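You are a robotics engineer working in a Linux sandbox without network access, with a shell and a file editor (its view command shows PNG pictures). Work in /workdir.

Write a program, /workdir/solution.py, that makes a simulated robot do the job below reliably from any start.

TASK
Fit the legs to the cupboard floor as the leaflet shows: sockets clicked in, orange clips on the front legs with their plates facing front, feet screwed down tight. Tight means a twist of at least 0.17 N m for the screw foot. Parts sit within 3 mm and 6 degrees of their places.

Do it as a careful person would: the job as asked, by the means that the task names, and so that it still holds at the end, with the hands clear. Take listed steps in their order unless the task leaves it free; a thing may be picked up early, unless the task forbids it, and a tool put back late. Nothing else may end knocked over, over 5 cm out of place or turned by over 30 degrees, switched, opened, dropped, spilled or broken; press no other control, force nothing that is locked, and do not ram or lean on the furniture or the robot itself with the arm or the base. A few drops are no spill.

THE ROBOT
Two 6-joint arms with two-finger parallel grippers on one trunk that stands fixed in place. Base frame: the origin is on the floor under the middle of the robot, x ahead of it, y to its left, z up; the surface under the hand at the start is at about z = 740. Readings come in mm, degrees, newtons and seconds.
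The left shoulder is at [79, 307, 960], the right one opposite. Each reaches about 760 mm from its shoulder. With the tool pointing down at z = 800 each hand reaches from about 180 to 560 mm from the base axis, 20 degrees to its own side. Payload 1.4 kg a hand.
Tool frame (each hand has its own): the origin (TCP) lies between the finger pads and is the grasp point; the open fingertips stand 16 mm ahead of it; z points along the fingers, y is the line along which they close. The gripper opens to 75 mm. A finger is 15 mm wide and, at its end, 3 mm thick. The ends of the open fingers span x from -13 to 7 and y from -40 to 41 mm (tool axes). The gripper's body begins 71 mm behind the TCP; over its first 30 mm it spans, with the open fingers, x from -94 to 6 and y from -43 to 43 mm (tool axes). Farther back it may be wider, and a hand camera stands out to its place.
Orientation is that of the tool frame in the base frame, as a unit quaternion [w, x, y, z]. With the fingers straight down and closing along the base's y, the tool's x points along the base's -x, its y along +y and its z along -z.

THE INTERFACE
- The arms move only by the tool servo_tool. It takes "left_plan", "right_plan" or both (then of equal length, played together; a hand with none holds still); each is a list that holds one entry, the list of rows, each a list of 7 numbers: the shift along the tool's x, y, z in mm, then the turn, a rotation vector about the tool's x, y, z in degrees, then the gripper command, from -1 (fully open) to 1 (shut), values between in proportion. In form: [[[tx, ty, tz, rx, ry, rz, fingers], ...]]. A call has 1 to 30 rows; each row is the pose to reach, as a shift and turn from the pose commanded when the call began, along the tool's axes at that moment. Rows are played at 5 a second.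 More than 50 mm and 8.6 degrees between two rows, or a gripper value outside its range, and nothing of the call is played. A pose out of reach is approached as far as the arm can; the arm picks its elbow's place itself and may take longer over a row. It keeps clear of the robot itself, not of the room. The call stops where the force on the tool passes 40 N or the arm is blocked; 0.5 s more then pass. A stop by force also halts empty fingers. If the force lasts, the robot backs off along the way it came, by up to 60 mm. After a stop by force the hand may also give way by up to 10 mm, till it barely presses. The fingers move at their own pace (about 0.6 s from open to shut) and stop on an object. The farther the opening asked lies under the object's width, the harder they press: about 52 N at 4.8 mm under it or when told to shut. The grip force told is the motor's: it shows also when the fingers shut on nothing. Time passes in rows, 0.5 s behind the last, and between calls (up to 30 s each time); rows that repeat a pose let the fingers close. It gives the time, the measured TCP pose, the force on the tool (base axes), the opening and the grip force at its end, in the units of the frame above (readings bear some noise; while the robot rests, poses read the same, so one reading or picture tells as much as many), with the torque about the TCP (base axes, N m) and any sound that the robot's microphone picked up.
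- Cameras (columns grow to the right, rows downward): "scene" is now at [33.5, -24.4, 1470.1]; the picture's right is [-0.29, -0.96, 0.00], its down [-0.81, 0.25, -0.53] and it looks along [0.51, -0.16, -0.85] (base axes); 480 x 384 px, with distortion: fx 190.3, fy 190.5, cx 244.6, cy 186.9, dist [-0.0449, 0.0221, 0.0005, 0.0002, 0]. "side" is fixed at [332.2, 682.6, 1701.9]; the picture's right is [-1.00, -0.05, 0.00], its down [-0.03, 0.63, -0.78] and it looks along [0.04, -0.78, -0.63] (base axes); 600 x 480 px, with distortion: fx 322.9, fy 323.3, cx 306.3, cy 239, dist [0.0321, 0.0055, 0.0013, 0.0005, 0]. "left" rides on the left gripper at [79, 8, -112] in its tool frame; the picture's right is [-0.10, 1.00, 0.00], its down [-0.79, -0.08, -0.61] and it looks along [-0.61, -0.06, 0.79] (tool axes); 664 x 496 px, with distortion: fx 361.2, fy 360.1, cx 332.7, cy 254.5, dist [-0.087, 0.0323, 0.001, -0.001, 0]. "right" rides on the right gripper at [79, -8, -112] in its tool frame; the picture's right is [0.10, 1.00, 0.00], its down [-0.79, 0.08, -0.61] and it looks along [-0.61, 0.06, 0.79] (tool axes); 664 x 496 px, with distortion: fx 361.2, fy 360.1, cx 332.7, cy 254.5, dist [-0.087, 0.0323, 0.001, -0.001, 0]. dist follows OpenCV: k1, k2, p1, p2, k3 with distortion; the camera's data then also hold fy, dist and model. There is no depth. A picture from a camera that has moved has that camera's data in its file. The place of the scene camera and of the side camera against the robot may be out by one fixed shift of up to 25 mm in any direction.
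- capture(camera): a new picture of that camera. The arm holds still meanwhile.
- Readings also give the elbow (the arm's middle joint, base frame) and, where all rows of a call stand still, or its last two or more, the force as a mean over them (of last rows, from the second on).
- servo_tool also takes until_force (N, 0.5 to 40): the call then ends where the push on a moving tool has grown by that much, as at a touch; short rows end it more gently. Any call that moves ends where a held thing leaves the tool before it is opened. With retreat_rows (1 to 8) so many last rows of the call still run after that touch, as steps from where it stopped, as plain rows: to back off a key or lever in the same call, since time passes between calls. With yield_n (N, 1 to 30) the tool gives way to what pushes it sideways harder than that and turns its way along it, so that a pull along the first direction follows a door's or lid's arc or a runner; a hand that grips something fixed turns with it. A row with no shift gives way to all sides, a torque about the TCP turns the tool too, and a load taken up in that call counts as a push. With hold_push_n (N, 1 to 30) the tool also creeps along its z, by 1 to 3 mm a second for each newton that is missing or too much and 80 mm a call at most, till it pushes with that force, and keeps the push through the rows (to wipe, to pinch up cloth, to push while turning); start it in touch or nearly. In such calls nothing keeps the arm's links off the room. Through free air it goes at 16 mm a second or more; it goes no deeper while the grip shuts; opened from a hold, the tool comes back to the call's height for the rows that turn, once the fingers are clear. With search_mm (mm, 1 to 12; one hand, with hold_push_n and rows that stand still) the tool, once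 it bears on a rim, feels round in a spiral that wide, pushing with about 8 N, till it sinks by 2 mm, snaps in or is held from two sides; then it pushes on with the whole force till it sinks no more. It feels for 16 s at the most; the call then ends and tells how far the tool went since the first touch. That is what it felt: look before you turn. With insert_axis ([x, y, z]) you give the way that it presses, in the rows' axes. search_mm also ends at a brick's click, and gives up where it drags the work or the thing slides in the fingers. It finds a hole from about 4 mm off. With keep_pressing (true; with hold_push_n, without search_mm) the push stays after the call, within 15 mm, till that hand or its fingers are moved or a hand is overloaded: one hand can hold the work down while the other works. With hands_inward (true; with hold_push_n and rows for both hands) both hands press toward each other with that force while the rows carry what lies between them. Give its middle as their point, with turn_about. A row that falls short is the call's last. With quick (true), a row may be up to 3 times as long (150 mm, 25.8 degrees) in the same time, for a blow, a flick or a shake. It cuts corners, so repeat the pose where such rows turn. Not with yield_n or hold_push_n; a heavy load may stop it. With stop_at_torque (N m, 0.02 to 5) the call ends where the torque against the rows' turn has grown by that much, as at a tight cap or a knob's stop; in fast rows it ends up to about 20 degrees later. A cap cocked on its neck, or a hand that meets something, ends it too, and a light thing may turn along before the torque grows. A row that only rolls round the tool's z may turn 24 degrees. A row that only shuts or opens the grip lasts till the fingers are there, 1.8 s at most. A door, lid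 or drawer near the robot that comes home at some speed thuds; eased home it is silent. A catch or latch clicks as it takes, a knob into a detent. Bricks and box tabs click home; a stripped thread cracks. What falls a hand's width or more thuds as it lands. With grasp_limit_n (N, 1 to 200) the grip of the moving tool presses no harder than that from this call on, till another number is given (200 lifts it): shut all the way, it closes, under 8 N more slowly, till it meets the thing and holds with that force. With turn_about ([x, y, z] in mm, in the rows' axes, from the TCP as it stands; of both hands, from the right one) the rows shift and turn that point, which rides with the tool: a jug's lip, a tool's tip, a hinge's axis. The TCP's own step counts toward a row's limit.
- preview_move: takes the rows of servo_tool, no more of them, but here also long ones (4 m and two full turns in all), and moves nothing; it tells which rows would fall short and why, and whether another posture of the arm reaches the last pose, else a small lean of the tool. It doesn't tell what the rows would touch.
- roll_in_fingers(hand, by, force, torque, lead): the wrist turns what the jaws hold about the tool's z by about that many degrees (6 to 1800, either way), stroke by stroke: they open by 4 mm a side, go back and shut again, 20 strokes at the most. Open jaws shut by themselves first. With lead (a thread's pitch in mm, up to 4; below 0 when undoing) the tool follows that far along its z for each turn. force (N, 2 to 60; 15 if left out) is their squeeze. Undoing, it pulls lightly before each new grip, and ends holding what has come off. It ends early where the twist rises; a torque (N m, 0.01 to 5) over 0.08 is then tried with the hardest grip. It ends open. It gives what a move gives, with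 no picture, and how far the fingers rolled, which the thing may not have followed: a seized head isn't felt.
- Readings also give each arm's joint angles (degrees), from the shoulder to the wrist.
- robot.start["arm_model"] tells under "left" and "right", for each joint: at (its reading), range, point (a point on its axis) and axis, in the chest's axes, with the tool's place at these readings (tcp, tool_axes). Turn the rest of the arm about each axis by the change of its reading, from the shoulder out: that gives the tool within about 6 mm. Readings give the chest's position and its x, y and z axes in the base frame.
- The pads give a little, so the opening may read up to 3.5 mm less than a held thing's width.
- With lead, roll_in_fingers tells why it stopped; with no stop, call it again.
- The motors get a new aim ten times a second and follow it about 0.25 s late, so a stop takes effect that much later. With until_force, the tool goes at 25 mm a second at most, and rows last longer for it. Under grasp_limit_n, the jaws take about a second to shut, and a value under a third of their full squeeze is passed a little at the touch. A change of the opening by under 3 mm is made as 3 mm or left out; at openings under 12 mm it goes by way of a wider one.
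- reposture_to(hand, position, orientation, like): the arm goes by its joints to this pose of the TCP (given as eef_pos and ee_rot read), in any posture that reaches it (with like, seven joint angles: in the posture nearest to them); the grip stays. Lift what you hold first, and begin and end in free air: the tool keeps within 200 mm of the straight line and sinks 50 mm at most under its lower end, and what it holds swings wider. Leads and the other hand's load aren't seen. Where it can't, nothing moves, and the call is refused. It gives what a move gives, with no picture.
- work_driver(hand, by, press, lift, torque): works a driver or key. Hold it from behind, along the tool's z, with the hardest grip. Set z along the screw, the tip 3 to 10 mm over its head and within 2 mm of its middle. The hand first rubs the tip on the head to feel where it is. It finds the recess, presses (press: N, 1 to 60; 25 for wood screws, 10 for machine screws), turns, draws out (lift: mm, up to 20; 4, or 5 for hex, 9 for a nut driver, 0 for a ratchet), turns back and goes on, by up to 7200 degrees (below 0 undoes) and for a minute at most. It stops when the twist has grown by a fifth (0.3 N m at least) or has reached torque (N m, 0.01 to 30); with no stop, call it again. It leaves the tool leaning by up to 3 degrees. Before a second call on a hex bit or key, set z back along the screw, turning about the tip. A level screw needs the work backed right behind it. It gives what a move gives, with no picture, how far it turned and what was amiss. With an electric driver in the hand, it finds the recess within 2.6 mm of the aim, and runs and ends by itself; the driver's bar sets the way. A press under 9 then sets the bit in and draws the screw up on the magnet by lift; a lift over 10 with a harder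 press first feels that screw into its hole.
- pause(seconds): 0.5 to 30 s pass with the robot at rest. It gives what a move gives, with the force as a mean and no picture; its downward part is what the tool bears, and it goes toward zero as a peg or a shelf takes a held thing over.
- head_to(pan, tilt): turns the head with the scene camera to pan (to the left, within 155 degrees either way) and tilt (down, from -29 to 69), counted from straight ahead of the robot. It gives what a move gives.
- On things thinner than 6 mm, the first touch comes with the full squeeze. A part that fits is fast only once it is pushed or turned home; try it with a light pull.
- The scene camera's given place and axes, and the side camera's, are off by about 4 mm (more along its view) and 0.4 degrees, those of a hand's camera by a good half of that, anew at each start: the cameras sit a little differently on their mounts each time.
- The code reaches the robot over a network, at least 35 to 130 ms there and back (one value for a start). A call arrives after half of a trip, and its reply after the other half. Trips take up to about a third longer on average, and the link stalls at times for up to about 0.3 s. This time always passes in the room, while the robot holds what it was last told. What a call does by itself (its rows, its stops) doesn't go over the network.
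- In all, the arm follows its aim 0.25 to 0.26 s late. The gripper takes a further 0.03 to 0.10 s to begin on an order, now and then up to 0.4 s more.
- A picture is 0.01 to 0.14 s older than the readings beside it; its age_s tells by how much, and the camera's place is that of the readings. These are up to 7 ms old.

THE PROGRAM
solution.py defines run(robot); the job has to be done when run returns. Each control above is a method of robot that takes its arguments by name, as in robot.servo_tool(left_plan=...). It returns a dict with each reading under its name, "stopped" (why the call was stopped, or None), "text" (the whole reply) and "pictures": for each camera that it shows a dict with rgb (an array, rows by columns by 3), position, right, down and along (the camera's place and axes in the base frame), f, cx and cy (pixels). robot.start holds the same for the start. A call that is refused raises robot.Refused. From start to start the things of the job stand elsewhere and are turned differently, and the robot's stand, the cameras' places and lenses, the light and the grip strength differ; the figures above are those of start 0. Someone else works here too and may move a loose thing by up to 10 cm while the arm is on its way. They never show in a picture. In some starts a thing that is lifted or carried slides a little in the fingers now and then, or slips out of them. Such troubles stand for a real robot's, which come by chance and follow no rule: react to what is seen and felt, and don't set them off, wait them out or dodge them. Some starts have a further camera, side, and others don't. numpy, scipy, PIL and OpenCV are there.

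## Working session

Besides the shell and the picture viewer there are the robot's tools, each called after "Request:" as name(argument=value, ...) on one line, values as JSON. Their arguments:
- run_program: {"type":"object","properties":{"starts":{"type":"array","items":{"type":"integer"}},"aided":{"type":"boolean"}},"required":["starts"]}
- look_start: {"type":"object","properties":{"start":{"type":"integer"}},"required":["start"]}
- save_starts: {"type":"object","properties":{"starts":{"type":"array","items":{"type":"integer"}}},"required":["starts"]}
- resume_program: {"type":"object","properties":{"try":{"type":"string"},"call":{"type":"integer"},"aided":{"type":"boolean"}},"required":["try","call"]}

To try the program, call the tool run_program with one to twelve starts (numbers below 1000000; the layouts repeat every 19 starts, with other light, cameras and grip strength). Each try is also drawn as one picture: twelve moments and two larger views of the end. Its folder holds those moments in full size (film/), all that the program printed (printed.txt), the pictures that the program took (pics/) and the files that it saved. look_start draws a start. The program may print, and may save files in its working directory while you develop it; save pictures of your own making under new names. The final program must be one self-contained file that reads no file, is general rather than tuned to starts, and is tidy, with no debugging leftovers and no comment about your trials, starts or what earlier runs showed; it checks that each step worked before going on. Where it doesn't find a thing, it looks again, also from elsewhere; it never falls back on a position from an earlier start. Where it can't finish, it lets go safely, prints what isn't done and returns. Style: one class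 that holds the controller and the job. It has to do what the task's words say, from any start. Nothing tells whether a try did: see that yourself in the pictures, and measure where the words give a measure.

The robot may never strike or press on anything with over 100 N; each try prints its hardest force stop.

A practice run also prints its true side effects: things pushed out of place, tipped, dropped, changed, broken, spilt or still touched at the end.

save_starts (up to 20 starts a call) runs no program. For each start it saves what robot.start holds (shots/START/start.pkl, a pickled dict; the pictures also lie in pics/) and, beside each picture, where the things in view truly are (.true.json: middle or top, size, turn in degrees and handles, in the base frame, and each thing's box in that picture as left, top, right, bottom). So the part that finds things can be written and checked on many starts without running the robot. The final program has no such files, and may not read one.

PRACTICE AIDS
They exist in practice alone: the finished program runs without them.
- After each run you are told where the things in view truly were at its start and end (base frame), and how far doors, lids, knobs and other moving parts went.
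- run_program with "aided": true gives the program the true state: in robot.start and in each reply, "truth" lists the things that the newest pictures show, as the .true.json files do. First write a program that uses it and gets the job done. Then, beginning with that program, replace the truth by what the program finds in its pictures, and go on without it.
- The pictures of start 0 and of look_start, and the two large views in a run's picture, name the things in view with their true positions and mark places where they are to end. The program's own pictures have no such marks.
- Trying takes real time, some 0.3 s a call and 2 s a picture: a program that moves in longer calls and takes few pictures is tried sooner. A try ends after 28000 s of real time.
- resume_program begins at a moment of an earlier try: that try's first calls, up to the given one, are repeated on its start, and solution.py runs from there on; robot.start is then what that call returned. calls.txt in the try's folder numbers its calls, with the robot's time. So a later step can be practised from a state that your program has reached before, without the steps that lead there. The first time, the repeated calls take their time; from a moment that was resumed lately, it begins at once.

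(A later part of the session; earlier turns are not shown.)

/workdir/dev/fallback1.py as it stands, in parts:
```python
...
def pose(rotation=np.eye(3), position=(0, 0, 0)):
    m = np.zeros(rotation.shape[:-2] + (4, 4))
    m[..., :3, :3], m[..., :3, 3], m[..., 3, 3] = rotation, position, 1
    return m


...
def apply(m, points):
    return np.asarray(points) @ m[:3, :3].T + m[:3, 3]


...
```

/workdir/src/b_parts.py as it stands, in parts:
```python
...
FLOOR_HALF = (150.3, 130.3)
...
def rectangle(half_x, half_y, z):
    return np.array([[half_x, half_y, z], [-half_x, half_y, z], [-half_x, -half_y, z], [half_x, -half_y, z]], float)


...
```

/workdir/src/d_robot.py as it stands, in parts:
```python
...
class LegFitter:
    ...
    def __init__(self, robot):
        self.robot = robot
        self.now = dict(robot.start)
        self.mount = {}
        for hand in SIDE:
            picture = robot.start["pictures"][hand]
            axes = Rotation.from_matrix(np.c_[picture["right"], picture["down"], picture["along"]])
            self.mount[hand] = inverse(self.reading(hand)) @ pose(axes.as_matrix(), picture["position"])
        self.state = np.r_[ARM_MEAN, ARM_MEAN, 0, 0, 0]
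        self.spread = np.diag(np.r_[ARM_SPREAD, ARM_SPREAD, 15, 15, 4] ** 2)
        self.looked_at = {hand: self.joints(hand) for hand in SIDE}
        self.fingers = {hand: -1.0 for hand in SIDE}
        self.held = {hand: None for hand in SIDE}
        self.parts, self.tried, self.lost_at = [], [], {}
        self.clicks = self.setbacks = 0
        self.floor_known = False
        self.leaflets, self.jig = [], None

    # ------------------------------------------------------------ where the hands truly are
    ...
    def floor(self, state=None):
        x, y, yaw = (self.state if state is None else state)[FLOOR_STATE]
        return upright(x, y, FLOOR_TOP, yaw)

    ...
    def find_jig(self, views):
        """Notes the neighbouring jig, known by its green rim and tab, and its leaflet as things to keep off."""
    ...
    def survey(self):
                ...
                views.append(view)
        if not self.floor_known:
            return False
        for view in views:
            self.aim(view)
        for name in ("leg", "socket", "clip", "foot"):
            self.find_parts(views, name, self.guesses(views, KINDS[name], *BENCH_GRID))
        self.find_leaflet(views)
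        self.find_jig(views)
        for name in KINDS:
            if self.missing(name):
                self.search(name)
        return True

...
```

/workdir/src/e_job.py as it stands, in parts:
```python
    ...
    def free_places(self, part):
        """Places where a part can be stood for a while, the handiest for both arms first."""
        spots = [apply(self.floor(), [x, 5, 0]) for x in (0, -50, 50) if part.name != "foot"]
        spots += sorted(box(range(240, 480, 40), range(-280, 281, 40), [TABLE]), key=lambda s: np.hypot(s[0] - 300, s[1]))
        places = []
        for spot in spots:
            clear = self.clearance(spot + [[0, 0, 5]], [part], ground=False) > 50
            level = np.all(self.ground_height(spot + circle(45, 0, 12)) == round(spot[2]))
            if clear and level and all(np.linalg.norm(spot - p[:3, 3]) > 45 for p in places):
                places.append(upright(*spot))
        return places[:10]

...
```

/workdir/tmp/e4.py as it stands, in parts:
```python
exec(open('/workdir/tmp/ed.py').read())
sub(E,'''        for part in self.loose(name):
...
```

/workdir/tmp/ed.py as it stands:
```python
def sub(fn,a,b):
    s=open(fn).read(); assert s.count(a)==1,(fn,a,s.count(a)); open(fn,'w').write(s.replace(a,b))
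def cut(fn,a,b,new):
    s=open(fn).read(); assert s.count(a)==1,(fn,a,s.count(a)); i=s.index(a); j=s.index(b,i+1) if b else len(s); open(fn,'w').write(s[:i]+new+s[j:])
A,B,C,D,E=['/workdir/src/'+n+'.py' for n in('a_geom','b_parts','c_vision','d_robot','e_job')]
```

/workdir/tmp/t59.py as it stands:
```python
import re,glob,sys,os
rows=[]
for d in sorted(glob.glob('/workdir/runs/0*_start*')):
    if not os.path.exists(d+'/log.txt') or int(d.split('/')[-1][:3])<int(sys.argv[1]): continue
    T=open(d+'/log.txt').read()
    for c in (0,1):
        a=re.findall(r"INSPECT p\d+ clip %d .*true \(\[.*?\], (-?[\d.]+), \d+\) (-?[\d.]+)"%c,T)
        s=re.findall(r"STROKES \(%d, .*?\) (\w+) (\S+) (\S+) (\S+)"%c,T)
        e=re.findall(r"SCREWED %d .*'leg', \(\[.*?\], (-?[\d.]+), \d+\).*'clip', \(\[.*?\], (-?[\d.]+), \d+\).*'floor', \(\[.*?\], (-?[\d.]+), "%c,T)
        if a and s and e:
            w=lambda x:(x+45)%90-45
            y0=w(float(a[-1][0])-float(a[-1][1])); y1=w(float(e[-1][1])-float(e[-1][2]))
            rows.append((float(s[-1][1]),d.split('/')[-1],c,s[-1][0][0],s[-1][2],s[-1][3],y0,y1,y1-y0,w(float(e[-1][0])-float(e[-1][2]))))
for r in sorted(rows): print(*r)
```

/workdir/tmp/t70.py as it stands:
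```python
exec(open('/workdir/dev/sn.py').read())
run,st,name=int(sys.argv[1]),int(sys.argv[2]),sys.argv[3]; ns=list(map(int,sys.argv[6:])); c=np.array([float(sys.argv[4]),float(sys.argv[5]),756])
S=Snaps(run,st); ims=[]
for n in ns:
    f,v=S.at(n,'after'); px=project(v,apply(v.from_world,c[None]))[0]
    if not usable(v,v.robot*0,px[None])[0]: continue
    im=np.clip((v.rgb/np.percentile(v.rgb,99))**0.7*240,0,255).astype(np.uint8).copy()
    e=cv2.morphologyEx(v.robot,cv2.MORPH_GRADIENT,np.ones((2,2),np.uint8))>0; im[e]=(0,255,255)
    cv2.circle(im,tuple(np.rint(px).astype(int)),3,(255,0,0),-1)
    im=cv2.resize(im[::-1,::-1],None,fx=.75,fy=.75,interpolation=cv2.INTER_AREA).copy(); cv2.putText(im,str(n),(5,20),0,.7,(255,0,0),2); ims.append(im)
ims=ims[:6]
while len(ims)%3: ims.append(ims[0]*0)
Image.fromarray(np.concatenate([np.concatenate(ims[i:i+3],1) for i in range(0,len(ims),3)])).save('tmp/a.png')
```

Request:
run_program(starts=[57,58,60,61,64,66,67,68,69,72,74,75], aided=true)

```text
start 57: the program ran to its end; ended at 1204 s after 788 calls; force stops 0; side effects: none; picture: runs/024_start57/film.png
truly, at the start (base frame, mm): cupboard floor middle [453.0, -126.0, 749.0], turned -9.0 degrees; cabinet leg middle [295.0, -362.0, 786.0], turned -77.0 degrees; cabinet leg middle [411.0, -320.0, 786.0], turned -78.0 degrees; cabinet leg middle [485.0, -320.0, 786.0], turned -76.0 degrees; cabinet leg middle [559.0, -349.0, 786.0], turned -68.0 degrees; plinth clip middle [363.0, -406.0, 748.0], turned -86.0 degrees; plinth clip middle [442.0, -418.0, 748.0], turned -133.0 degrees; leg socket middle [326.0, 128.0, 757.0], turned -91.0 degrees; screw foot middle [544.0, 156.0, 756.0], turned 21.0 degrees; leg socket middle [401.0, 74.0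, 757.0], turned -102.0 degrees; screw foot middle [437.0, 151.0, 756.0], turned 74.0 degrees; leg socket middle [486.0, 73.0, 757.0], turned -76.0 degrees; screw foot middle [692.0, 97.0, 756.0], turned 54.0 degrees; leg socket middle [579.0, 76.0, 757.0], turned -97.0 degrees; screw foot middle [517.0, 264.0, 756.0], turned 35.0 degrees; star knob middle [386.0, 390.0, 832.0], turned -90.0 degrees
truly, at the end (base frame, mm): cupboard floor middle [454.0, -125.0, 749.0], turned -9.0 degrees; cabinet leg middle [338.0, -183.0, 809.0], turned -11.0 degrees; cabinet leg middle [364.0, -25.0, 809.0], turned -11.0 degrees; cabinet leg middle [546.0, -217.0, 809.0], turned -100.0 degrees; cabinet leg middle [571.0, -59.0, 809.0], turned -10.0 degrees; plinth clip middle [337.0, -191.0, 807.0], turned -8.0 degrees; plinth clip middle [544.0, -224.0, 807.0], turned -9.0 degrees; leg socket middle [546.0, -217.0, 765.0], turned -99.0 degrees; screw foot middle [338.0, -183.0, 848.0], turned -24.0 degrees; leg socket middle [571.0, -59.0, 766.0], turned -99.0 degrees; screw foot middle [546.0, -217.0, 848.0], turned 48.0 degrees; leg socket middle [364.0, -25.0, 765.0], turned -99.0 degrees; screw foot middle [571.0, -59.0, 848.0], turned 32.0 degrees; leg socket middle [338.0, -183.0, 765.0], turned -99.0 degrees; screw foot middle [364.0, -25.0, 848.0], turned -4.0 degrees; cracked roller middle [386.0, 390.0, 789.0], turned -90.0 degrees
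All legs are fitted.

start 58: the program ran to its end; ended at 1137 s after 717 calls; force stops 0; side effects: lg leg on the floor; picture: runs/024_start58/film.png
truly, at the start (base frame, mm): cupboard floor middle [356.0, 87.0, 749.0], turned -13.0 degrees; cabinet leg middle [193.0, -142.0, 786.0], turned -55.0 degrees; cabinet leg middle [278.0, -112.0, 786.0], turned -102.0 degrees; cabinet leg middle [362.0, -107.0, 786.0], turned -84.0 degrees; cabinet leg middle [486.0, -165.0, 786.0], turned -70.0 degrees; plinth clip middle [278.0, -182.0, 748.0], turned -81.0 degrees; plinth clip middle [399.0, -176.0, 748.0], turned -146.0 degrees; leg socket middle [224.0, 316.0, 757.0], turned -90.0 degrees; screw foot middle [229.0, 395.0, 756.0], turned -164.0 degrees; leg socket middle [308.0, 291.0, 757.0], turned -97.0 degrees; screw foot middle [442.0, 402.0, 756.0], turned -98.0 degrees; leg socket middle [397.0, 289.0, 757.0], turned -90.0 degrees; screw foot middle [339.0, 394.0, 756.0], turned 139.0 degrees; leg socket middle [528.0, 309.0, 757.0], turned -89.0 degrees; screw foot middle [584.0, 397.0, 756.0], turned 105.0 degrees; star knob middle [286.0, 590.0, 832.0], turned -90.0 degrees
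truly, at the end (base frame, mm): cupboard floor middle [357.0, 87.0, 749.0], turned -13.0 degrees; cabinet leg middle [560.0, -765.0, 16.0], turned -62.0 degrees; cabinet leg middle [477.0, 147.0, 809.0], turned -13.0 degrees; cabinet leg middle [443.0, -9.0, 809.0], turned -103.0 degrees; cabinet leg middle [273.0, 193.0, 809.0], turned -13.0 degrees; plinth clip middle [278.0, -182.0, 748.0], turned -81.0 degrees; plinth clip middle [399.0, -176.0, 748.0], turned -146.0 degrees; leg socket middle [238.0, 36.0, 766.0], turned -103.0 degrees; screw foot middle [229.0, 395.0, 756.0], turned -164.0 degrees; leg socket middle [272.0, 193.0, 766.0], turned 167.0 degrees; screw foot middle [442.0, 402.0, 756.0], turned -98.0 degrees; leg socket middle [443.0, -9.0, 765.0], turned -103.0 degrees; screw foot middle [339.0, 394.0, 756.0], turned 139.0 degrees; leg socket middle [477.0, 147.0, 765.0], turned -103.0 degrees; screw foot middle [584.0, 397.0, 756.0], turned 105.0 degrees; star knob middle [286.0, 590.0, 832.0], turned -90.0 degrees
Trying again: a socket slipped out of the fingers.
Trying again: a leg is not where it was.
Trying again: a leg can't be found.
Trying again: a leg can't be found.
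Trying again: a leg can't be found.
Trying again: a leg can't be found.
Trying again: a leg can't be found.
Trying again: a leg can't be found.
Trying again: a leg can't be found.
Trying again: a leg can't be found.
Trying again: a leg can't be found.
Not done: 1 x leg, 2 x clip, 4 x foot

start 60: the program ran to its end; ended at 1132 s after 691 calls; force stops 0; side effects: none; picture: runs/024_start60/film.png
truly, at the start (base frame, mm): cupboard floor middle [356.0, -118.0, 749.0], turned -88.0 degrees; cabinet leg middle [278.0, -317.0, 786.0], turned -101.0 degrees; cabinet leg middle [356.0, -321.0, 786.0], turned -92.0 degrees; cabinet leg middle [439.0, -315.0, 786.0], turned -87.0 degrees; cabinet leg middle [525.0, -363.0, 786.0], turned -49.0 degrees; plinth clip middle [281.0, -388.0, 748.0], turned -82.0 degrees; plinth clip middle [378.0, -391.0, 748.0], turned -147.0 degrees; leg socket middle [252.0, 112.0, 757.0], turned -97.0 degrees; screw foot middle [351.0, 196.0, 756.0], turned -6.0 degrees; leg socket middle [364.0, 97.0, 757.0], turned 176.0 degrees; screw foot middle [264.0, 209.0, 756.0], turned 8.0 degrees; leg socket middle [441.0, 94.0, 757.0], turned -83.0 degrees; screw foot middle [680.0, 139.0, 756.0], turned 111.0 degrees; leg socket middle [518.0, 128.0, 757.0], turned -80.0 degrees; screw foot middle [522.0, 211.0, 756.0], turned 112.0 degrees; star knob middle [336.0, 390.0, 832.0], turned -90.0 degrees
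truly, at the end (base frame, mm): cupboard floor middle [356.0, -118.0, 749.0], turned -88.0 degrees; cabinet leg middle [285.0, -226.0, 809.0], turned -89.0 degrees; cabinet leg middle [277.0, -16.0, 809.0], turned 1.0 degrees; cabinet leg middle [444.0, -220.0, 809.0], turned -89.0 degrees; cabinet leg middle [437.0, -10.0, 809.0], turned 1.0 degrees; plinth clip middle [277.0, -226.0, 807.0], turned -88.0 degrees; plinth clip middle [269.0, -16.0, 807.0], turned -88.0 degrees; leg socket middle [284.0, -226.0, 765.0], turned -88.0 degrees; screw foot middle [277.0, -16.0, 848.0], turned -42.0 degrees; leg socket middle [444.0, -220.0, 766.0], turned 92.0 degrees; screw foot middle [445.0, -220.0, 848.0], turned -73.0 degrees; leg socket middle [437.0, -10.0, 766.0], turned -88.0 degrees; screw foot middle [285.0, -226.0, 848.0], turned 83.0 degrees; leg socket middle [277.0, -16.0, 765.0], turned -178.0 degrees; screw foot middle [437.0, -10.0, 848.0], turned 78.0 degrees; star knob middle [336.0, 390.0, 832.0], turned -90.0 degrees
All legs are fitted.

start 61: the program ran to its end; ended at 1112 s after 731 calls; force stops 0; side effects: none; picture: runs/024_start61/film.png
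truly, at the start (base frame, mm): cupboard floor middle [345.0, 35.0, 749.0], turned -90.0 degrees; cabinet leg middle [227.0, -155.0, 786.0], turned -74.0 degrees; cabinet leg middle [292.0, -184.0, 786.0], turned -89.0 degrees; cabinet leg middle [407.0, -154.0, 786.0], turned -75.0 degrees; cabinet leg middle [480.0, -190.0, 786.0], turned -9.0 degrees; plinth clip middle [279.0, -252.0, 748.0], turned -51.0 degrees; plinth clip middle [394.0, -245.0, 748.0], turned -136.0 degrees; leg socket middle [208.0, 260.0, 757.0], turned -102.0 degrees; screw foot middle [181.0, 341.0, 756.0], turned 106.0 degrees; leg socket middle [294.0, 257.0, 757.0], turned -78.0 degrees; screw foot middle [350.0, 387.0, 756.0], turned 51.0 degrees; leg socket middle [382.0, 299.0, 757.0], turned -101.0 degrees; screw foot middle [563.0, 321.0, 756.0], turned 3.0 degrees; leg socket middle [491.0, 238.0, 757.0], turned 24.0 degrees; screw foot middle [467.0, 439.0, 756.0], turned -134.0 degrees; star knob middle [286.0, 540.0, 832.0], turned -90.0 degrees
truly, at the end (base frame, mm): cupboard floor middle [346.0, 35.0, 749.0], turned -90.0 degrees; cabinet leg middle [270.0, -70.0, 809.0], turned -1.0 degrees; cabinet leg middle [430.0, 140.0, 809.0], turned -91.0 degrees; cabinet leg middle [270.0, 140.0, 809.0], turned 0.0 degrees; cabinet leg middle [430.0, -70.0, 809.0], turned -1.0 degrees; plinth clip middle [262.0, -70.0, 807.0], turned -90.0 degrees; plinth clip middle [262.0, 140.0, 807.0], turned -91.0 degrees; leg socket middle [270.0, 140.0, 766.0], turned -90.0 degrees; screw foot middle [270.0, 140.0, 848.0], turned -31.0 degrees; leg socket middle [430.0, 140.0, 765.0], turned 0.0 degrees; screw foot middle [430.0, 140.0, 848.0], turned -65.0 degrees; leg socket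 middle [270.0, -70.0, 765.0], turned -180.0 degrees; screw foot middle [430.0, -70.0, 848.0], turned -47.0 degrees; leg socket middle [430.0, -70.0, 765.0], turned 0.0 degrees; screw foot middle [270.0, -70.0, 848.0], turned 146.0 degrees; star knob middle [286.0, 540.0, 832.0], turned -90.0 degrees
All legs are fitted.

start 64: the program ran to its end; ended at 1176 s after 732 calls; force stops 0; side effects: none; picture: runs/024_start64/film.png
truly, at the start (base frame, mm): cupboard floor middle [327.0, 40.0, 749.0], turned -87.0 degrees; cabinet leg middle [217.0, -215.0, 786.0], turned -82.0 degrees; cabinet leg middle [318.0, -158.0, 786.0], turned -110.0 degrees; cabinet leg middle [379.0, -154.0, 786.0], turned -69.0 degrees; cabinet leg middle [460.0, -200.0, 786.0], turned -58.0 degrees; plinth clip middle [302.0, -254.0, 748.0], turned -90.0 degrees; plinth clip middle [373.0, -258.0, 748.0], turned -109.0 degrees; leg socket middle [203.0, 259.0, 757.0], turned -117.0 degrees; screw foot middle [463.0, 431.0, 756.0], turned 132.0 degrees; leg socket middle [305.0, 254.0, 757.0], turned -76.0 degrees; screw foot middle [249.0, 349.0, 756.0], turned -175.0 degrees; leg socket middle [393.0, 278.0, 757.0], turned -95.0 degrees; screw foot middle [366.0, 379.0, 756.0], turned -53.0 degrees; leg socket middle [470.0, 264.0, 757.0], turned -108.0 degrees; screw foot middle [630.0, 310.0, 756.0], turned -39.0 degrees; cupboard legs leaflet middle [648.0, 7.0, 873.0], turned -82.0 degrees
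truly, at the end (base frame, mm): cupboard floor middle [328.0, 39.0, 749.0], turned -87.0 degrees; cabinet leg middle [257.0, -69.0, 809.0], turned 1.0 degrees; cabinet leg middle [408.0, 148.0, 809.0], turned -89.0 degrees; cabinet leg middle [248.0, 141.0, 809.0], turned 1.0 degrees; cabinet leg middle [417.0, -62.0, 809.0], turned 1.0 degrees; plinth clip middle [249.0, -69.0, 807.0], turned -87.0 degrees; plinth clip middle [240.0, 140.0, 807.0], turned -87.0 degrees; leg socket middle [248.0, 141.0, 765.0], turned -87.0 degrees; screw foot middle [408.0, 148.0, 848.0], turned 96.0 degrees; leg socket middle [408.0, 148.0, 765.0], turned -177.0 degrees; screw foot middle [248.0, 141.0, 848.0], turned 3.0 degrees; leg socket middle [257.0, -69.0, 765.0], turned -177.0 degrees; screw foot middle [257.0, -69.0, 848.0], turned -89.0 degrees; leg socket middle [417.0, -62.0, 765.0], turned -177.0 degrees; screw foot middle [417.0, -62.0, 848.0], turned -91.0 degrees; star knob middle [286.0, 540.0, 832.0], turned -90.0 degrees
Trying again: a socket slipped out of the fingers.
Trying again: the foot can't be brought over its corner.
All legs are fitted.

start 66: the program ran to its end; ended at 1139 s after 762 calls; force stops 0; side effects: none; picture: runs/024_start66/film.png
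truly, at the start (base frame, mm): cupboard floor middle [440.0, -52.0, 749.0], turned -88.0 degrees; cabinet leg middle [282.0, -288.0, 786.0], turned -97.0 degrees; cabinet leg middle [345.0, -269.0, 786.0], turned -60.0 degrees; cabinet leg middle [482.0, -268.0, 786.0], turned -90.0 degrees; cabinet leg middle [539.0, -267.0, 786.0], turned -108.0 degrees; plinth clip middle [361.0, -357.0, 748.0], turned -86.0 degrees; plinth clip middle [453.0, -364.0, 748.0], turned -129.0 degrees; leg socket middle [305.0, 166.0, 757.0], turned -91.0 degrees; screw foot middle [315.0, 232.0, 756.0], turned -90.0 degrees; leg socket middle [403.0, 145.0, 757.0], turned -86.0 degrees; screw foot middle [426.0, 245.0, 756.0], turned -110.0 degrees; leg socket middle [489.0, 168.0, 757.0], turned -95.0 degrees; screw foot middle [339.0, 303.0, 756.0], turned 98.0 degrees; leg socket middle [580.0, 188.0, 757.0], turned -98.0 degrees; screw foot middle [666.0, 223.0, 756.0], turned -17.0 degrees; star knob middle [386.0, 440.0, 832.0], turned -90.0 degrees
truly, at the end (base frame, mm): cupboard floor middle [441.0, -52.0, 749.0], turned -89.0 degrees; cabinet leg middle [368.0, -159.0, 809.0], turned 1.0 degrees; cabinet leg middle [362.0, 51.0, 809.0], turned 0.0 degrees; cabinet leg middle [522.0, 55.0, 809.0], turned -90.0 degrees; cabinet leg middle [528.0, -155.0, 809.0], turned -90.0 degrees; plinth clip middle [355.0, 50.0, 807.0], turned -88.0 degrees; plinth clip middle [360.0, -160.0, 807.0], turned -87.0 degrees; leg socket middle [528.0, -155.0, 766.0], turned -179.0 degrees; screw foot middle [528.0, -155.0, 848.0], turned -145.0 degrees; leg socket middle [362.0, 51.0, 765.0], turned -89.0 degrees; screw foot middle [522.0, 55.0, 848.0], turned -124.0 degrees; leg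 socket middle [522.0, 55.0, 765.0], turned -89.0 degrees; screw foot middle [362.0, 51.0, 848.0], turned 144.0 degrees; leg socket middle [368.0, -159.0, 765.0], turned -179.0 degrees; screw foot middle [368.0, -159.0, 848.0], turned -66.0 degrees; star knob middle [386.0, 440.0, 832.0], turned -90.0 degrees
All legs are fitted.

start 67: the program ran to its end; ended at 1214 s after 762 calls; force stops 0; side effects: none; picture: runs/024_start67/film.png
truly, at the start (base frame, mm): cupboard floor middle [417.0, 19.0, 749.0], turned -91.0 degrees; cabinet leg middle [270.0, -199.0, 786.0], turned -103.0 degrees; cabinet leg middle [337.0, -175.0, 786.0], turned 31.0 degrees; cabinet leg middle [585.0, -106.0, 786.0], turned -74.0 degrees; cabinet leg middle [574.0, -187.0, 786.0], turned -55.0 degrees; plinth clip middle [397.0, -264.0, 748.0], turned -56.0 degrees; plinth clip middle [505.0, -197.0, 748.0], turned -158.0 degrees; leg socket middle [293.0, 237.0, 757.0], turned -97.0 degrees; screw foot middle [318.0, 337.0, 756.0], turned 130.0 degrees; leg socket middle [411.0, 247.0, 757.0], turned -103.0 degrees; screw foot middle [422.0, 344.0, 756.0], turned -107.0 degrees; leg socket middle [493.0, 241.0, 757.0], turned -112.0 degrees; screw foot middle [535.0, 388.0, 756.0], turned -18.0 degrees; leg socket middle [663.0, 189.0, 757.0], turned -105.0 degrees; screw foot middle [670.0, 330.0, 756.0], turned -120.0 degrees; star knob middle [386.0, 540.0, 832.0], turned -90.0 degrees
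truly, at the end (base frame, mm): cupboard floor middle [417.0, 19.0, 749.0], turned -91.0 degrees; cabinet leg middle [503.0, 123.0, 809.0], turned -92.0 degrees; cabinet leg middle [341.0, -85.0, 809.0], turned -2.0 degrees; cabinet leg middle [501.0, -86.0, 809.0], turned -91.0 degrees; cabinet leg middle [343.0, 125.0, 809.0], turned -2.0 degrees; plinth clip middle [333.0, -85.0, 807.0], turned -92.0 degrees; plinth clip middle [335.0, 125.0, 807.0], turned -91.0 degrees; leg socket middle [501.0, -87.0, 766.0], turned 179.0 degrees; screw foot middle [343.0, 125.0, 848.0], turned 67.0 degrees; leg socket middle [343.0, 125.0, 765.0], turned -91.0 degrees; screw foot middle [503.0, 123.0, 848.0], turned -126.0 degrees; leg socket middle [341.0, -85.0, 765.0], turned 179.0 degrees; screw foot middle [341.0, -85.0, 848.0], turned -86.0 degrees; leg socket middle [503.0, 123.0, 766.0], turned -91.0 degrees; screw foot middle [501.0, -86.0, 848.0], turned -163.0 degrees; star knob middle [386.0, 540.0, 832.0], turned -90.0 degrees
Trying again: the clip does not sit right.
Trying again: a foot is not where it was.
All legs are fitted.

start 68: the program ran to its end; ended at 1128 s after 764 calls; force stops 0; side effects: none; picture: runs/024_start68/film.png
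truly, at the start (base frame, mm): cupboard floor middle [453.0, 26.0, 749.0], turned 7.0 degrees; cabinet leg middle [274.0, -181.0, 786.0], turned -76.0 degrees; cabinet leg middle [379.0, -175.0, 786.0], turned -86.0 degrees; cabinet leg middle [481.0, -167.0, 786.0], turned -78.0 degrees; cabinet leg middle [588.0, -170.0, 786.0], turned -84.0 degrees; plinth clip middle [388.0, -246.0, 748.0], turned -96.0 degrees; plinth clip middle [548.0, -243.0, 748.0], turned -106.0 degrees; leg socket middle [277.0, 225.0, 757.0], turned -94.0 degrees; screw foot middle [328.0, 310.0, 756.0], turned -150.0 degrees; leg socket middle [411.0, 246.0, 757.0], turned -91.0 degrees; screw foot middle [605.0, 396.0, 756.0], turned -19.0 degrees; leg socket middle [497.0, 264.0, 757.0], turned -83.0 degrees; screw foot middle [526.0, 377.0, 756.0], turned -78.0 degrees; leg socket middle [574.0, 249.0, 757.0], turned -88.0 degrees; screw foot middle [672.0, 277.0, 756.0], turned -58.0 degrees; cracked roller middle [386.0, 540.0, 789.0], turned -90.0 degrees
truly, at the end (base frame, mm): cupboard floor middle [453.0, 27.0, 749.0], turned 7.0 degrees; cabinet leg middle [546.0, 124.0, 809.0], turned 6.0 degrees; cabinet leg middle [338.0, 97.0, 809.0], turned -84.0 degrees; cabinet leg middle [358.0, -61.0, 809.0], turned -84.0 degrees; cabinet leg middle [566.0, -35.0, 809.0], turned -83.0 degrees; plinth clip middle [359.0, -69.0, 807.0], turned 7.0 degrees; plinth clip middle [567.0, -43.0, 807.0], turned 3.0 degrees; leg socket middle [566.0, -35.0, 765.0], turned -173.0 degrees; screw foot middle [338.0, 97.0, 848.0], turned 149.0 degrees; leg socket middle [358.0, -61.0, 765.0], turned -173.0 degrees; screw foot middle [546.0, 124.0, 848.0], turned -47.0 degrees; leg socket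 middle [338.0, 97.0, 765.0], turned -83.0 degrees; screw foot middle [358.0, -61.0, 848.0], turned -137.0 degrees; leg socket middle [546.0, 124.0, 766.0], turned -83.0 degrees; screw foot middle [566.0, -35.0, 848.0], turned -90.0 degrees; star knob middle [386.0, 540.0, 832.0], turned -90.0 degrees
All legs are fitted.

start 69: the program ran to its end; ended at 1182 s after 751 calls; force stops 0; side effects: none; picture: runs/024_start69/film.png
truly, at the start (base frame, mm): cupboard floor middle [445.0, -69.0, 749.0], turned -90.0 degrees; cabinet leg middle [237.0, -252.0, 786.0], turned -89.0 degrees; cabinet leg middle [378.0, -274.0, 786.0], turned -94.0 degrees; cabinet leg middle [440.0, -266.0, 786.0], turned -91.0 degrees; cabinet leg middle [530.0, -264.0, 786.0], turned -69.0 degrees; plinth clip middle [277.0, -327.0, 748.0], turned -31.0 degrees; plinth clip middle [532.0, -347.0, 748.0], turned -142.0 degrees; leg socket middle [263.0, 11.0, 757.0], turned -110.0 degrees; screw foot middle [321.0, 235.0, 756.0], turned 143.0 degrees; leg socket middle [246.0, 95.0, 757.0], turned -91.0 degrees; screw foot middle [422.0, 270.0, 756.0], turned -13.0 degrees; leg socket middle [422.0, 177.0, 757.0], turned 172.0 degrees; screw foot middle [641.0, 234.0, 756.0], turned -27.0 degrees; leg socket middle [534.0, 135.0, 757.0], turned -95.0 degrees; screw foot middle [552.0, 208.0, 756.0], turned 99.0 degrees; star knob middle [336.0, 440.0, 832.0], turned -90.0 degrees
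truly, at the end (base frame, mm): cupboard floor middle [446.0, -70.0, 749.0], turned -90.0 degrees; cabinet leg middle [371.0, -175.0, 809.0], turned -1.0 degrees; cabinet leg middle [531.0, -174.0, 809.0], turned -91.0 degrees; cabinet leg middle [530.0, 36.0, 809.0], turned -1.0 degrees; plinth clip middle [363.0, -175.0, 807.0], turned -89.0 degrees; plinth clip middle [362.0, 35.0, 807.0], turned -90.0 degrees; leg socket middle [531.0, -174.0, 765.0], turned -180.0 degrees; screw foot middle [531.0, -174.0, 848.0], turned 43.0 degrees; leg socket middle [371.0, -175.0, 765.0], turned 0.0 degrees; screw foot middle [370.0, 35.0, 848.0], turned -40.0 degrees; leg socket middle [370.0, 35.0, 765.0], turned -180.0 degrees; screw foot middle [371.0, -175.0, 848.0], turned -76.0 degrees; leg socket middle [530.0, 36.0, 765.0], turned -90.0 degrees; screw foot middle [530.0, 36.0, 848.0], turned 80.0 degrees; star knob middle [336.0, 440.0, 832.0], turned -90.0 degrees; bridge bar middle [361.0, 440.0, 816.0], turned -90.0 degrees
Trying again: a foot is not where it was.
All legs are fitted.

start 72: the program ran to its end; ended at 1189 s after 779 calls; force stops 0; side effects: none; picture: runs/024_start72/film.png
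truly, at the start (base frame, mm): cupboard floor middle [420.0, -8.0, 749.0], turned -89.0 degrees; cabinet leg middle [293.0, -226.0, 786.0], turned -106.0 degrees; cabinet leg middle [356.0, -213.0, 786.0], turned -117.0 degrees; cabinet leg middle [448.0, -223.0, 786.0], turned -72.0 degrees; cabinet leg middle [508.0, -196.0, 786.0], turned -94.0 degrees; plinth clip middle [346.0, -317.0, 748.0], turned -63.0 degrees; plinth clip middle [515.0, -291.0, 748.0], turned -119.0 degrees; leg socket middle [257.0, 215.0, 757.0], turned -69.0 degrees; screw foot middle [265.0, 321.0, 756.0], turned -16.0 degrees; leg socket middle [349.0, 208.0, 757.0], turned -97.0 degrees; screw foot middle [348.0, 294.0, 756.0], turned 147.0 degrees; leg socket middle [440.0, 223.0, 757.0], turned 114.0 degrees; screw foot middle [498.0, 309.0, 756.0], turned -77.0 degrees; leg socket middle [607.0, 189.0, 757.0], turned -47.0 degrees; screw foot middle [635.0, 307.0, 756.0], turned 165.0 degrees; star knob middle [336.0, 490.0, 832.0], turned -90.0 degrees
truly, at the end (base frame, mm): cupboard floor middle [419.0, -5.0, 749.0], turned -90.0 degrees; cabinet leg middle [344.0, -111.0, 809.0], turned -180.0 degrees; cabinet leg middle [343.0, 99.0, 809.0], turned -91.0 degrees; cabinet leg middle [504.0, -110.0, 809.0], turned -90.0 degrees; cabinet leg middle [503.0, 100.0, 809.0], turned -90.0 degrees; plinth clip middle [336.0, -111.0, 807.0], turned -89.0 degrees; plinth clip middle [335.0, 99.0, 807.0], turned -90.0 degrees; leg socket middle [343.0, 99.0, 765.0], turned 0.0 degrees; screw foot middle [503.0, 100.0, 848.0], turned -130.0 degrees; leg socket middle [504.0, -110.0, 766.0], turned -180.0 degrees; screw foot middle [343.0, 99.0, 848.0], turned 108.0 degrees;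 leg socket middle [503.0, 100.0, 766.0], turned 90.0 degrees; screw foot middle [344.0, -111.0, 848.0], turned -134.0 degrees; leg socket middle [344.0, -111.0, 765.0], turned -90.0 degrees; screw foot middle [504.0, -110.0, 848.0], turned 117.0 degrees; star knob middle [336.0, 490.0, 832.0], turned -90.0 degrees
All legs are fitted.

start 74: the program ran to its end; ended at 1074 s after 669 calls; force stops 0; side effects: none; picture: runs/024_start74/film.png
truly, at the start (base frame, mm): cupboard floor middle [319.0, -8.0, 749.0], turned -85.0 degrees; cabinet leg middle [233.0, -224.0, 786.0], turned -92.0 degrees; cabinet leg middle [297.0, -211.0, 786.0], turned -76.0 degrees; cabinet leg middle [406.0, -207.0, 786.0], turned -77.0 degrees; cabinet leg middle [502.0, -150.0, 786.0], turned -69.0 degrees; plinth clip middle [274.0, -319.0, 748.0], turned -67.0 degrees; plinth clip middle [388.0, -302.0, 748.0], turned -147.0 degrees; leg socket middle [215.0, 198.0, 757.0], turned -96.0 degrees; screw foot middle [244.0, 289.0, 756.0], turned 130.0 degrees; leg socket middle [313.0, 203.0, 757.0], turned -89.0 degrees; screw foot middle [379.0, 306.0, 756.0], turned 178.0 degrees; leg socket middle [386.0, 202.0, 757.0], turned -89.0 degrees; screw foot middle [584.0, 209.0, 756.0], turned -117.0 degrees; leg socket middle [468.0, 213.0, 757.0], turned -22.0 degrees; screw foot middle [593.0, 350.0, 756.0], turned -127.0 degrees; cupboard legs leaflet middle [677.0, -85.0, 873.0], turned -101.0 degrees
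truly, at the end (base frame, mm): cupboard floor middle [319.0, -9.0, 749.0], turned -85.0 degrees; cabinet leg middle [236.0, 90.0, 809.0], turned -86.0 degrees; cabinet leg middle [412.0, -106.0, 809.0], turned -87.0 degrees; cabinet leg middle [395.0, 103.0, 809.0], turned 3.0 degrees; plinth clip middle [245.0, -120.0, 807.0], turned -87.0 degrees; plinth clip middle [228.0, 89.0, 807.0], turned -85.0 degrees; leg socket middle [236.0, 90.0, 765.0], turned -85.0 degrees; screw foot middle [236.0, 90.0, 848.0], turned 142.0 degrees; leg socket middle [395.0, 103.0, 765.0], turned -85.0 degrees; leg socket middle [252.0, -119.0, 765.0], turned -175.0 degrees; screw foot middle [252.0, -119.0, 848.0], turned -178.0 degrees; leg socket middle [412.0, -106.0, 765.0], turned -85.0 degrees; screw foot middle [412.0, -106.0, 848.0], turned -178.0 degrees; star knob middle [286.0, 490.0, 832.0], turned -90.0 degrees; bridge bar middle [311.0, 490.0, 816.0], turned -90.0 degrees; cracked roller middle [286.0, 490.0, 789.0], turned -90.0 degrees
All legs are fitted.

start 75: the program ran to its end; ended at 1263 s after 822 calls; force stops 0; side effects: none; picture: runs/024_start75/film.png
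truly, at the start (base frame, mm): cupboard floor middle [487.0, -20.0, 749.0], turned -88.0 degrees; cabinet leg middle [359.0, -214.0, 786.0], turned -85.0 degrees; cabinet leg middle [460.0, -218.0, 786.0], turned -91.0 degrees; cabinet leg middle [541.0, -221.0, 786.0], turned -78.0 degrees; cabinet leg middle [603.0, -216.0, 786.0], turned -50.0 degrees; plinth clip middle [348.0, -292.0, 748.0], turned -40.0 degrees; plinth clip middle [601.0, -296.0, 748.0], turned -123.0 degrees; leg socket middle [340.0, 224.0, 757.0], turned -108.0 degrees; screw foot middle [359.0, 312.0, 756.0], turned 20.0 degrees; leg socket middle [430.0, 199.0, 757.0], turned -91.0 degrees; screw foot middle [448.0, 272.0, 756.0], turned -93.0 degrees; leg socket middle [506.0, 197.0, 757.0], turned -90.0 degrees; screw foot middle [509.0, 345.0, 756.0], turned -97.0 degrees; leg socket middle [601.0, 184.0, 757.0], turned -177.0 degrees; screw foot middle [598.0, 289.0, 756.0], turned -67.0 degrees; star knob middle [436.0, 490.0, 832.0], turned -90.0 degrees
truly, at the end (base frame, mm): cupboard floor middle [488.0, -20.0, 749.0], turned -89.0 degrees; cabinet leg middle [570.0, 87.0, 809.0], turned -89.0 degrees; cabinet leg middle [415.0, -127.0, 809.0], turned -90.0 degrees; cabinet leg middle [575.0, -123.0, 809.0], turned -89.0 degrees; cabinet leg middle [410.0, 83.0, 809.0], turned 0.0 degrees; plinth clip middle [407.0, -127.0, 807.0], turned -88.0 degrees; plinth clip middle [402.0, 83.0, 807.0], turned -86.0 degrees; leg socket middle [575.0, -123.0, 766.0], turned -179.0 degrees; screw foot middle [575.0, -123.0, 848.0], turned -12.0 degrees; leg socket middle [410.0, 83.0, 765.0], turned -89.0 degrees; screw foot middle [415.0, -127.0, 848.0], turned -135.0 degrees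; leg socket middle [415.0, -127.0, 765.0], turned -89.0 degrees; screw foot middle [410.0, 83.0, 848.0], turned -97.0 degrees; leg socket middle [570.0, 87.0, 766.0], turned -179.0 degrees; screw foot middle [570.0, 87.0, 848.0], turned -86.0 degrees; star knob middle [436.0, 490.0, 832.0], turned -90.0 degrees
All legs are fitted.
```

```bash
cd /workdir && grep -nE "SETBACK|PLAN|FOUND|TRAVEL|SETDOWN|PICKED|thud|survey|SHELF" runs/024_start58/log.txt | cut -c1-210 | head -40
```

```text
26:SHELF [353.1  90.2 -12.1] ([356.0, 87.0, 749.0], -13.0, 0)
48:SHELF [355.9  90.8 -12.6] ([356.0, 87.0, 749.0], -13.0, 0)
55:FOUND leg [([489.0, -164.0], 20, 0), ([365.0, -106.0], 6, 0), ([278.0, -110.0], -11, 0), ([193.0, -141.0], 38, 0)] 0.9s 
56:FOUND socket [([223.0, 319.0], 0, 0), ([307.0, 294.0], -7, 0), ([397.0, 293.0], 0, 0), ([527.0, 312.0], 0, 0)] 1.0s 
57:FOUND clip [([405.0, -180.0], -147, 0), ([287.0, -178.0], -81, 0)] 2.5s 
58:FOUND foot [([338.0, 398.0], 0, 0), ([441.0, 406.0], 0, 0), ([229.0, 399.0], 0, 0), ([583.0, 401.0], 0, 0)] 0.2s 
60:survey True floor [355.9  89.8 -12.5] jig [277.7 450.7] 
64:PLAN socket [527.2 312.5] left 0.0 20.0 -> 3 cost 1.0 5.0s
70:PICKED left socket w 36.4 # 62 101.3
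82:PLAN socket [396.5 292.9] left -15.0 20.0 -> 1 cost 1.3 3.5s
88:PICKED left socket w 36.7 # 81 125.6
100:PLAN socket [306.6 293.7] left 30.0 10.0 -> 2 cost 2.1 1.7s
106:PICKED left socket w 36.7 # 97 148.7
118:PLAN socket [223.3 318.9] left -37.5 -10.0 -> 0 cost 5.6 0.6s
124:PICKED left socket w 36.9 # 116 171.6
126:SETBACK a socket slipped out of the fingers # 117 p 39 177.8
159:FOUND socket [([242.0, 32.0], -13, 0)] 7.0s []
161:PLAN socket [242.4  32.2] left 0.0 5.0 -> 0 cost 2.6 0.8s
167:PICKED left socket w 36.7 # 134 206.2
179:PLAN leg [ 278.2 -110.1] left -82.5 20.0 -> 3 cost 1.4 6.1s
187:PICKED left leg w 26.5 # 155 233.1
204:PLAN leg [ 364.5 -105.7] right 52.5 20.0 -> 1 cost 1.3 3.8s
212:PICKED right leg w 26.5 # 186 273.4
226:PLAN leg [ 489.2 -164.1] right 7.5 25.0 -> 2 cost 1.8 2.0s
232:PICKED right leg w 26.5 # 211 301.4
246:PLAN leg [ 193.1 -140.6] right 0.0 -10.0 -> None cost 15.2 1.9s
253:PICKED right leg w 26.5 # 236 333.3
259:  #242 t=344.0 servo r {} F [0.9, -0.2, -0.2] Tz 0.04 w 42.4 0.1 | heard: thud
260:SETDOWN True [ 440. -280.  740.] # 243
262:PLAN leg [ 439.3 -278.6] right 0.0 20.0 -> 0 cost 1.2 0.6s
265:SETBACK a leg is not where it was # 248 p 70 351.9
287:FOUND leg [] 5.9s [([560.0, -765.0, 16.0], 96), ([477.0, 147.0, 809.0], 0), ([443.0, -9.0, 809.0], 0), ([273.0, 193.0, 809.0], 0)]
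311:FOUND leg [] 8.1s [([560.0, -765.0, 16.0], 96), ([477.0, 147.0, 809.0], 0), ([443.0, -9.0, 809.0], 0), ([273.0, 193.0, 809.0], 0)]
325:FOUND leg [] 7.7s [([560.0, -765.0, 16.0], 96), ([477.0, 147.0, 809.0], 0), ([443.0, -9.0, 809.0], 0), ([273.0, 193.0, 809.0], 0)]
327:SETBACK a leg can't be found # 307 p 89 445.1
342:FOUND leg [] 3.9s [([560.0, -765.0, 16.0], 96), ([477.0, 147.0, 809.0], 0), ([443.0, -9.0, 809.0], 0), ([273.0, 193.0, 809.0], 0)]
354:FOUND leg [] 5.7s [([560.0, -765.0, 16.0], 96), ([477.0, 147.0, 809.0], 0), ([443.0, -9.0, 809.0], 0), ([273.0, 193.0, 809.0], 0)]
356:SETBACK a leg can't be found # 355 p 105 525.0
374:FOUND leg [] 4.2s [([560.0, -765.0, 16.0], 96), ([477.0, 147.0, 809.0], 0), ([443.0, -9.0, 809.0], 0), ([273.0, 193.0, 809.0], 0)]
390:FOUND leg [] 6.8s [([560.0, -765.0, 16.0], 96), ([477.0, 147.0, 809.0], 0), ([443.0, -9.0, 809.0], 0), ([273.0, 193.0, 809.0], 0)]
```

```bash
cd /workdir && sed -n 253,260p runs/024_start58/log.txt | cut -c1-200; python3 tmp/t70.py 24 58 leg 440 -280 $(seq 66 80); grep -h -B2 SETDOWN runs/02[0-4]*/log.txt | grep -E "PUSH" | cut -c1-100 | head; grep -h "'until_force': 8" runs/02[0134]*/log.txt | grep -v "w 4[5-9]" | cut -c1-200 | head -30
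```

```text
PICKED right leg w 26.5 # 236 333.3
   measure p68 r sup 0.00 n 0 surprise 0.0 [0. 0. 0. 0. 0. 0.]
   held p68 sup 1.00/1 n 77 [-0.1 -0.   0.1  0.1  0.1 -0.   1.5]
   settle True [-0.6  0.8  0.1] [ 0.   0.2 -0. ] rel [  54.7 -267.8  -14.9] yaw -32.7 tilt 0.2 # 240
  #241 t=343.0 servo r {'until_force': 8} F [-3.0, 0.3, 0.3] Tz 0.02 w 26.5 52.3 | stopped in row 10 (right hand): the force on the tool changed by as much as was asked; the commanded pose now lies on
  PUSH 8 rel [  54.6 -267.4  -23.8] yaw -32.8 tilt 0.5 snap # 241
  #242 t=344.0 servo r {} F [0.9, -0.2, -0.2] Tz 0.04 w 42.4 0.1 | heard: thud
SETDOWN True [ 440. -280.  740.] # 243
  PUSH 8 rel [ 48.5 -74.5  -5.9] yaw 1.1 tilt 2.5 snap # 472
  PUSH 8 rel [ 62.  -79.4  -4.5] yaw -29.4 tilt 2.8 snap # 240
  PUSH 8 rel [  54.6 -267.4  -23.8] yaw -32.8 tilt 0.5 snap # 241
  PUSH 8 rel [-96.8  35.  -92.2] yaw 0.2 tilt 0.3 snap # 518
  #472 t=699.4 servo r {'until_force': 8} F [0.2, -1.0, 5.5] Tz 0.03 w 26.8 53.4 | 
  #240 t=340.9 servo l {'until_force': 8} F [-0.1, -1.0, -1.3] Tz -0.05 w 26.9 59.4 | stopped in row 10 (left hand): the force on the tool changed by as much as was asked; the commanded pose now lies 
  #241 t=343.0 servo r {'until_force': 8} F [-3.0, 0.3, 0.3] Tz 0.02 w 26.5 52.3 | stopped in row 10 (right hand): the force on the tool changed by as much as was asked; the commanded pose now lies on
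```

View /workdir/tmp/a.png

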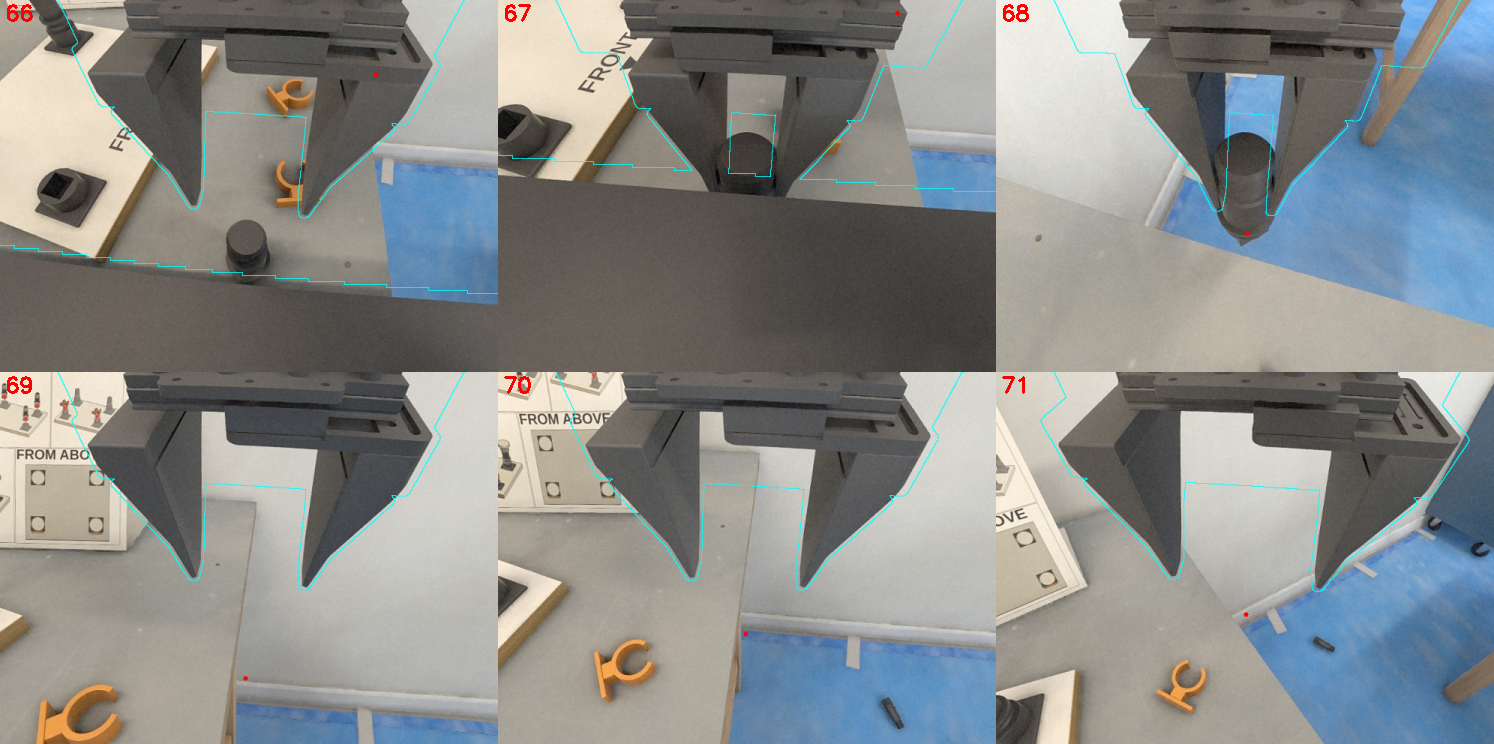

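```bash
cd /workdir && cat > tmp/e5.py <<'EOF'
exec(open('/workdir/tmp/ed.py').read())
sub(D,'''        self.leaflets, self.jig = [], None
''','''        self.leaflets, self.jig, self.bench = [], None, None
''')
sub(D,'''        self.find_jig(views)
''','''        self.find_jig(views)
        borne = np.array([*apply(self.floor(), rectangle(*FLOOR_HALF, 0)), *(p.pose[:3, 3] for p in self.parts)])
        self.bench = cv2.convexHull(borne[:, :2].astype(np.float32))  # the table surely reaches this far
''')
sub(E,'''            if clear and level and all(''','''            borne = cv2.pointPolygonTest(self.bench, tuple(spot[:2]), False) > 0
            if clear and level and borne and all(''')
EOF
python3 tmp/e5.py; grep -B16 -A12 "can't be brought over" runs/024_start64/log.txt | cut -c1-170; python3 tmp/t59.py 24 | cut -c1-200
```

```text
  #498 t=790.5 servo r {'grasp_limit_n': 22} F [-0.9, -0.3, 0.2] Tz 0.01 w 48.9 17.1 | 
  #499 t=794.2 servo r {'stop_at_torque': 0.3} F [0.8, 2.6, -0.9] Tz 0.11 w 48.9 17.1 | stopped in row 10 (right hand): the torque grew by the amount asked; the commanded
SCREWED 1 [('foot', ([257.0, -69.0, 848.0], -89.0, 0)), ('leg', ([257.0, -69.0, 809.0], 1.0, 0)), ('clip', ([249.0, -70.0, 807.0], -86.0, 0)), ('floor', ([328.0, 39.0, 74
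CHECKPOINT 501 796.4 foot
PLAN foot [631.  311.4] left 7.5 30.0 -> 3 cost 2.4 1.1s
   locate p117 foot 0 sup 1.00 n 113 [-0.1 -2.   0. ] -0.0 true ([630.0, 310.0, 756.0], -39.0, 0)
  #508 t=809.3 servo l {'until_force': 16} F [-4.8, 1.3, 1.5] Tz -0.04 w 74.4 0.0 | 
  #509 t=810.1 servo l {'until_force': 16} F [-7.4, 0.2, 0.2] Tz -0.02 w 74.4 0.0 | 
   settle True [-0.5 -0.2  0.1] [-0.3 -0.1 -0. ]  # 509
  #510 t=811.6 servo l {'grasp_limit_n': 200} F [3.0, -0.3, 1.0] Tz 0.0 w 48.3 58.3 | 
   held p118 sup 0.63/3 n 182 [-0.6 -0.1  0.4  0.2 -0.3 -0.1 -1.8]
PICKED left foot w 48.3 # 512 813.0
TRAVEL FAILED left [414.3 -57.6 903.7] [626.5 309.3 800. ] # 512
TRAVEL FAILED left [414.3 -57.6 903.7] [626.5 309.3 800. ] # 512
TRAVEL FAILED left [414.3 -57.6 903.7] [626.5 309.3 800. ] # 512
TRAVEL FAILED left [414.3 -57.6 903.7] [626.5 309.3 800. ] # 512
SETBACK the foot can't be brought over its corner # 512 p 118 813.0
TRAVEL FAILED left [ 281.1 -155.8  799.7] [626.3 308.8 827.7] # 513
SETDOWN False [ 280. -160.  740.] # 513
TRAVEL FAILED left [ 358.8 -155.8  799.7] [626.3 308.8 827.7] # 513
SETDOWN False [ 360. -160.  740.] # 513
TRAVEL FAILED left [ 320.5 -195.7  799.7] [626.3 308.8 827.7] # 513
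SETDOWN False [ 320. -200.  740.] # 513
TRAVEL FAILED left [ 243.4 -197.3  799.7] [626.3 308.8 827.7] # 513
SETDOWN False [ 240. -200.  740.] # 513
TRAVEL FAILED left [ 437.3 -156.6  799.7] [626.3 308.8 827.7] # 513
SETDOWN False [ 440. -160.  740.] # 513
TRAVEL FAILED left [ 397.8 -196.2  799.7] [626.3 308.8 827.7] # 513
SETDOWN False [ 400. -200.  740.] # 513
```

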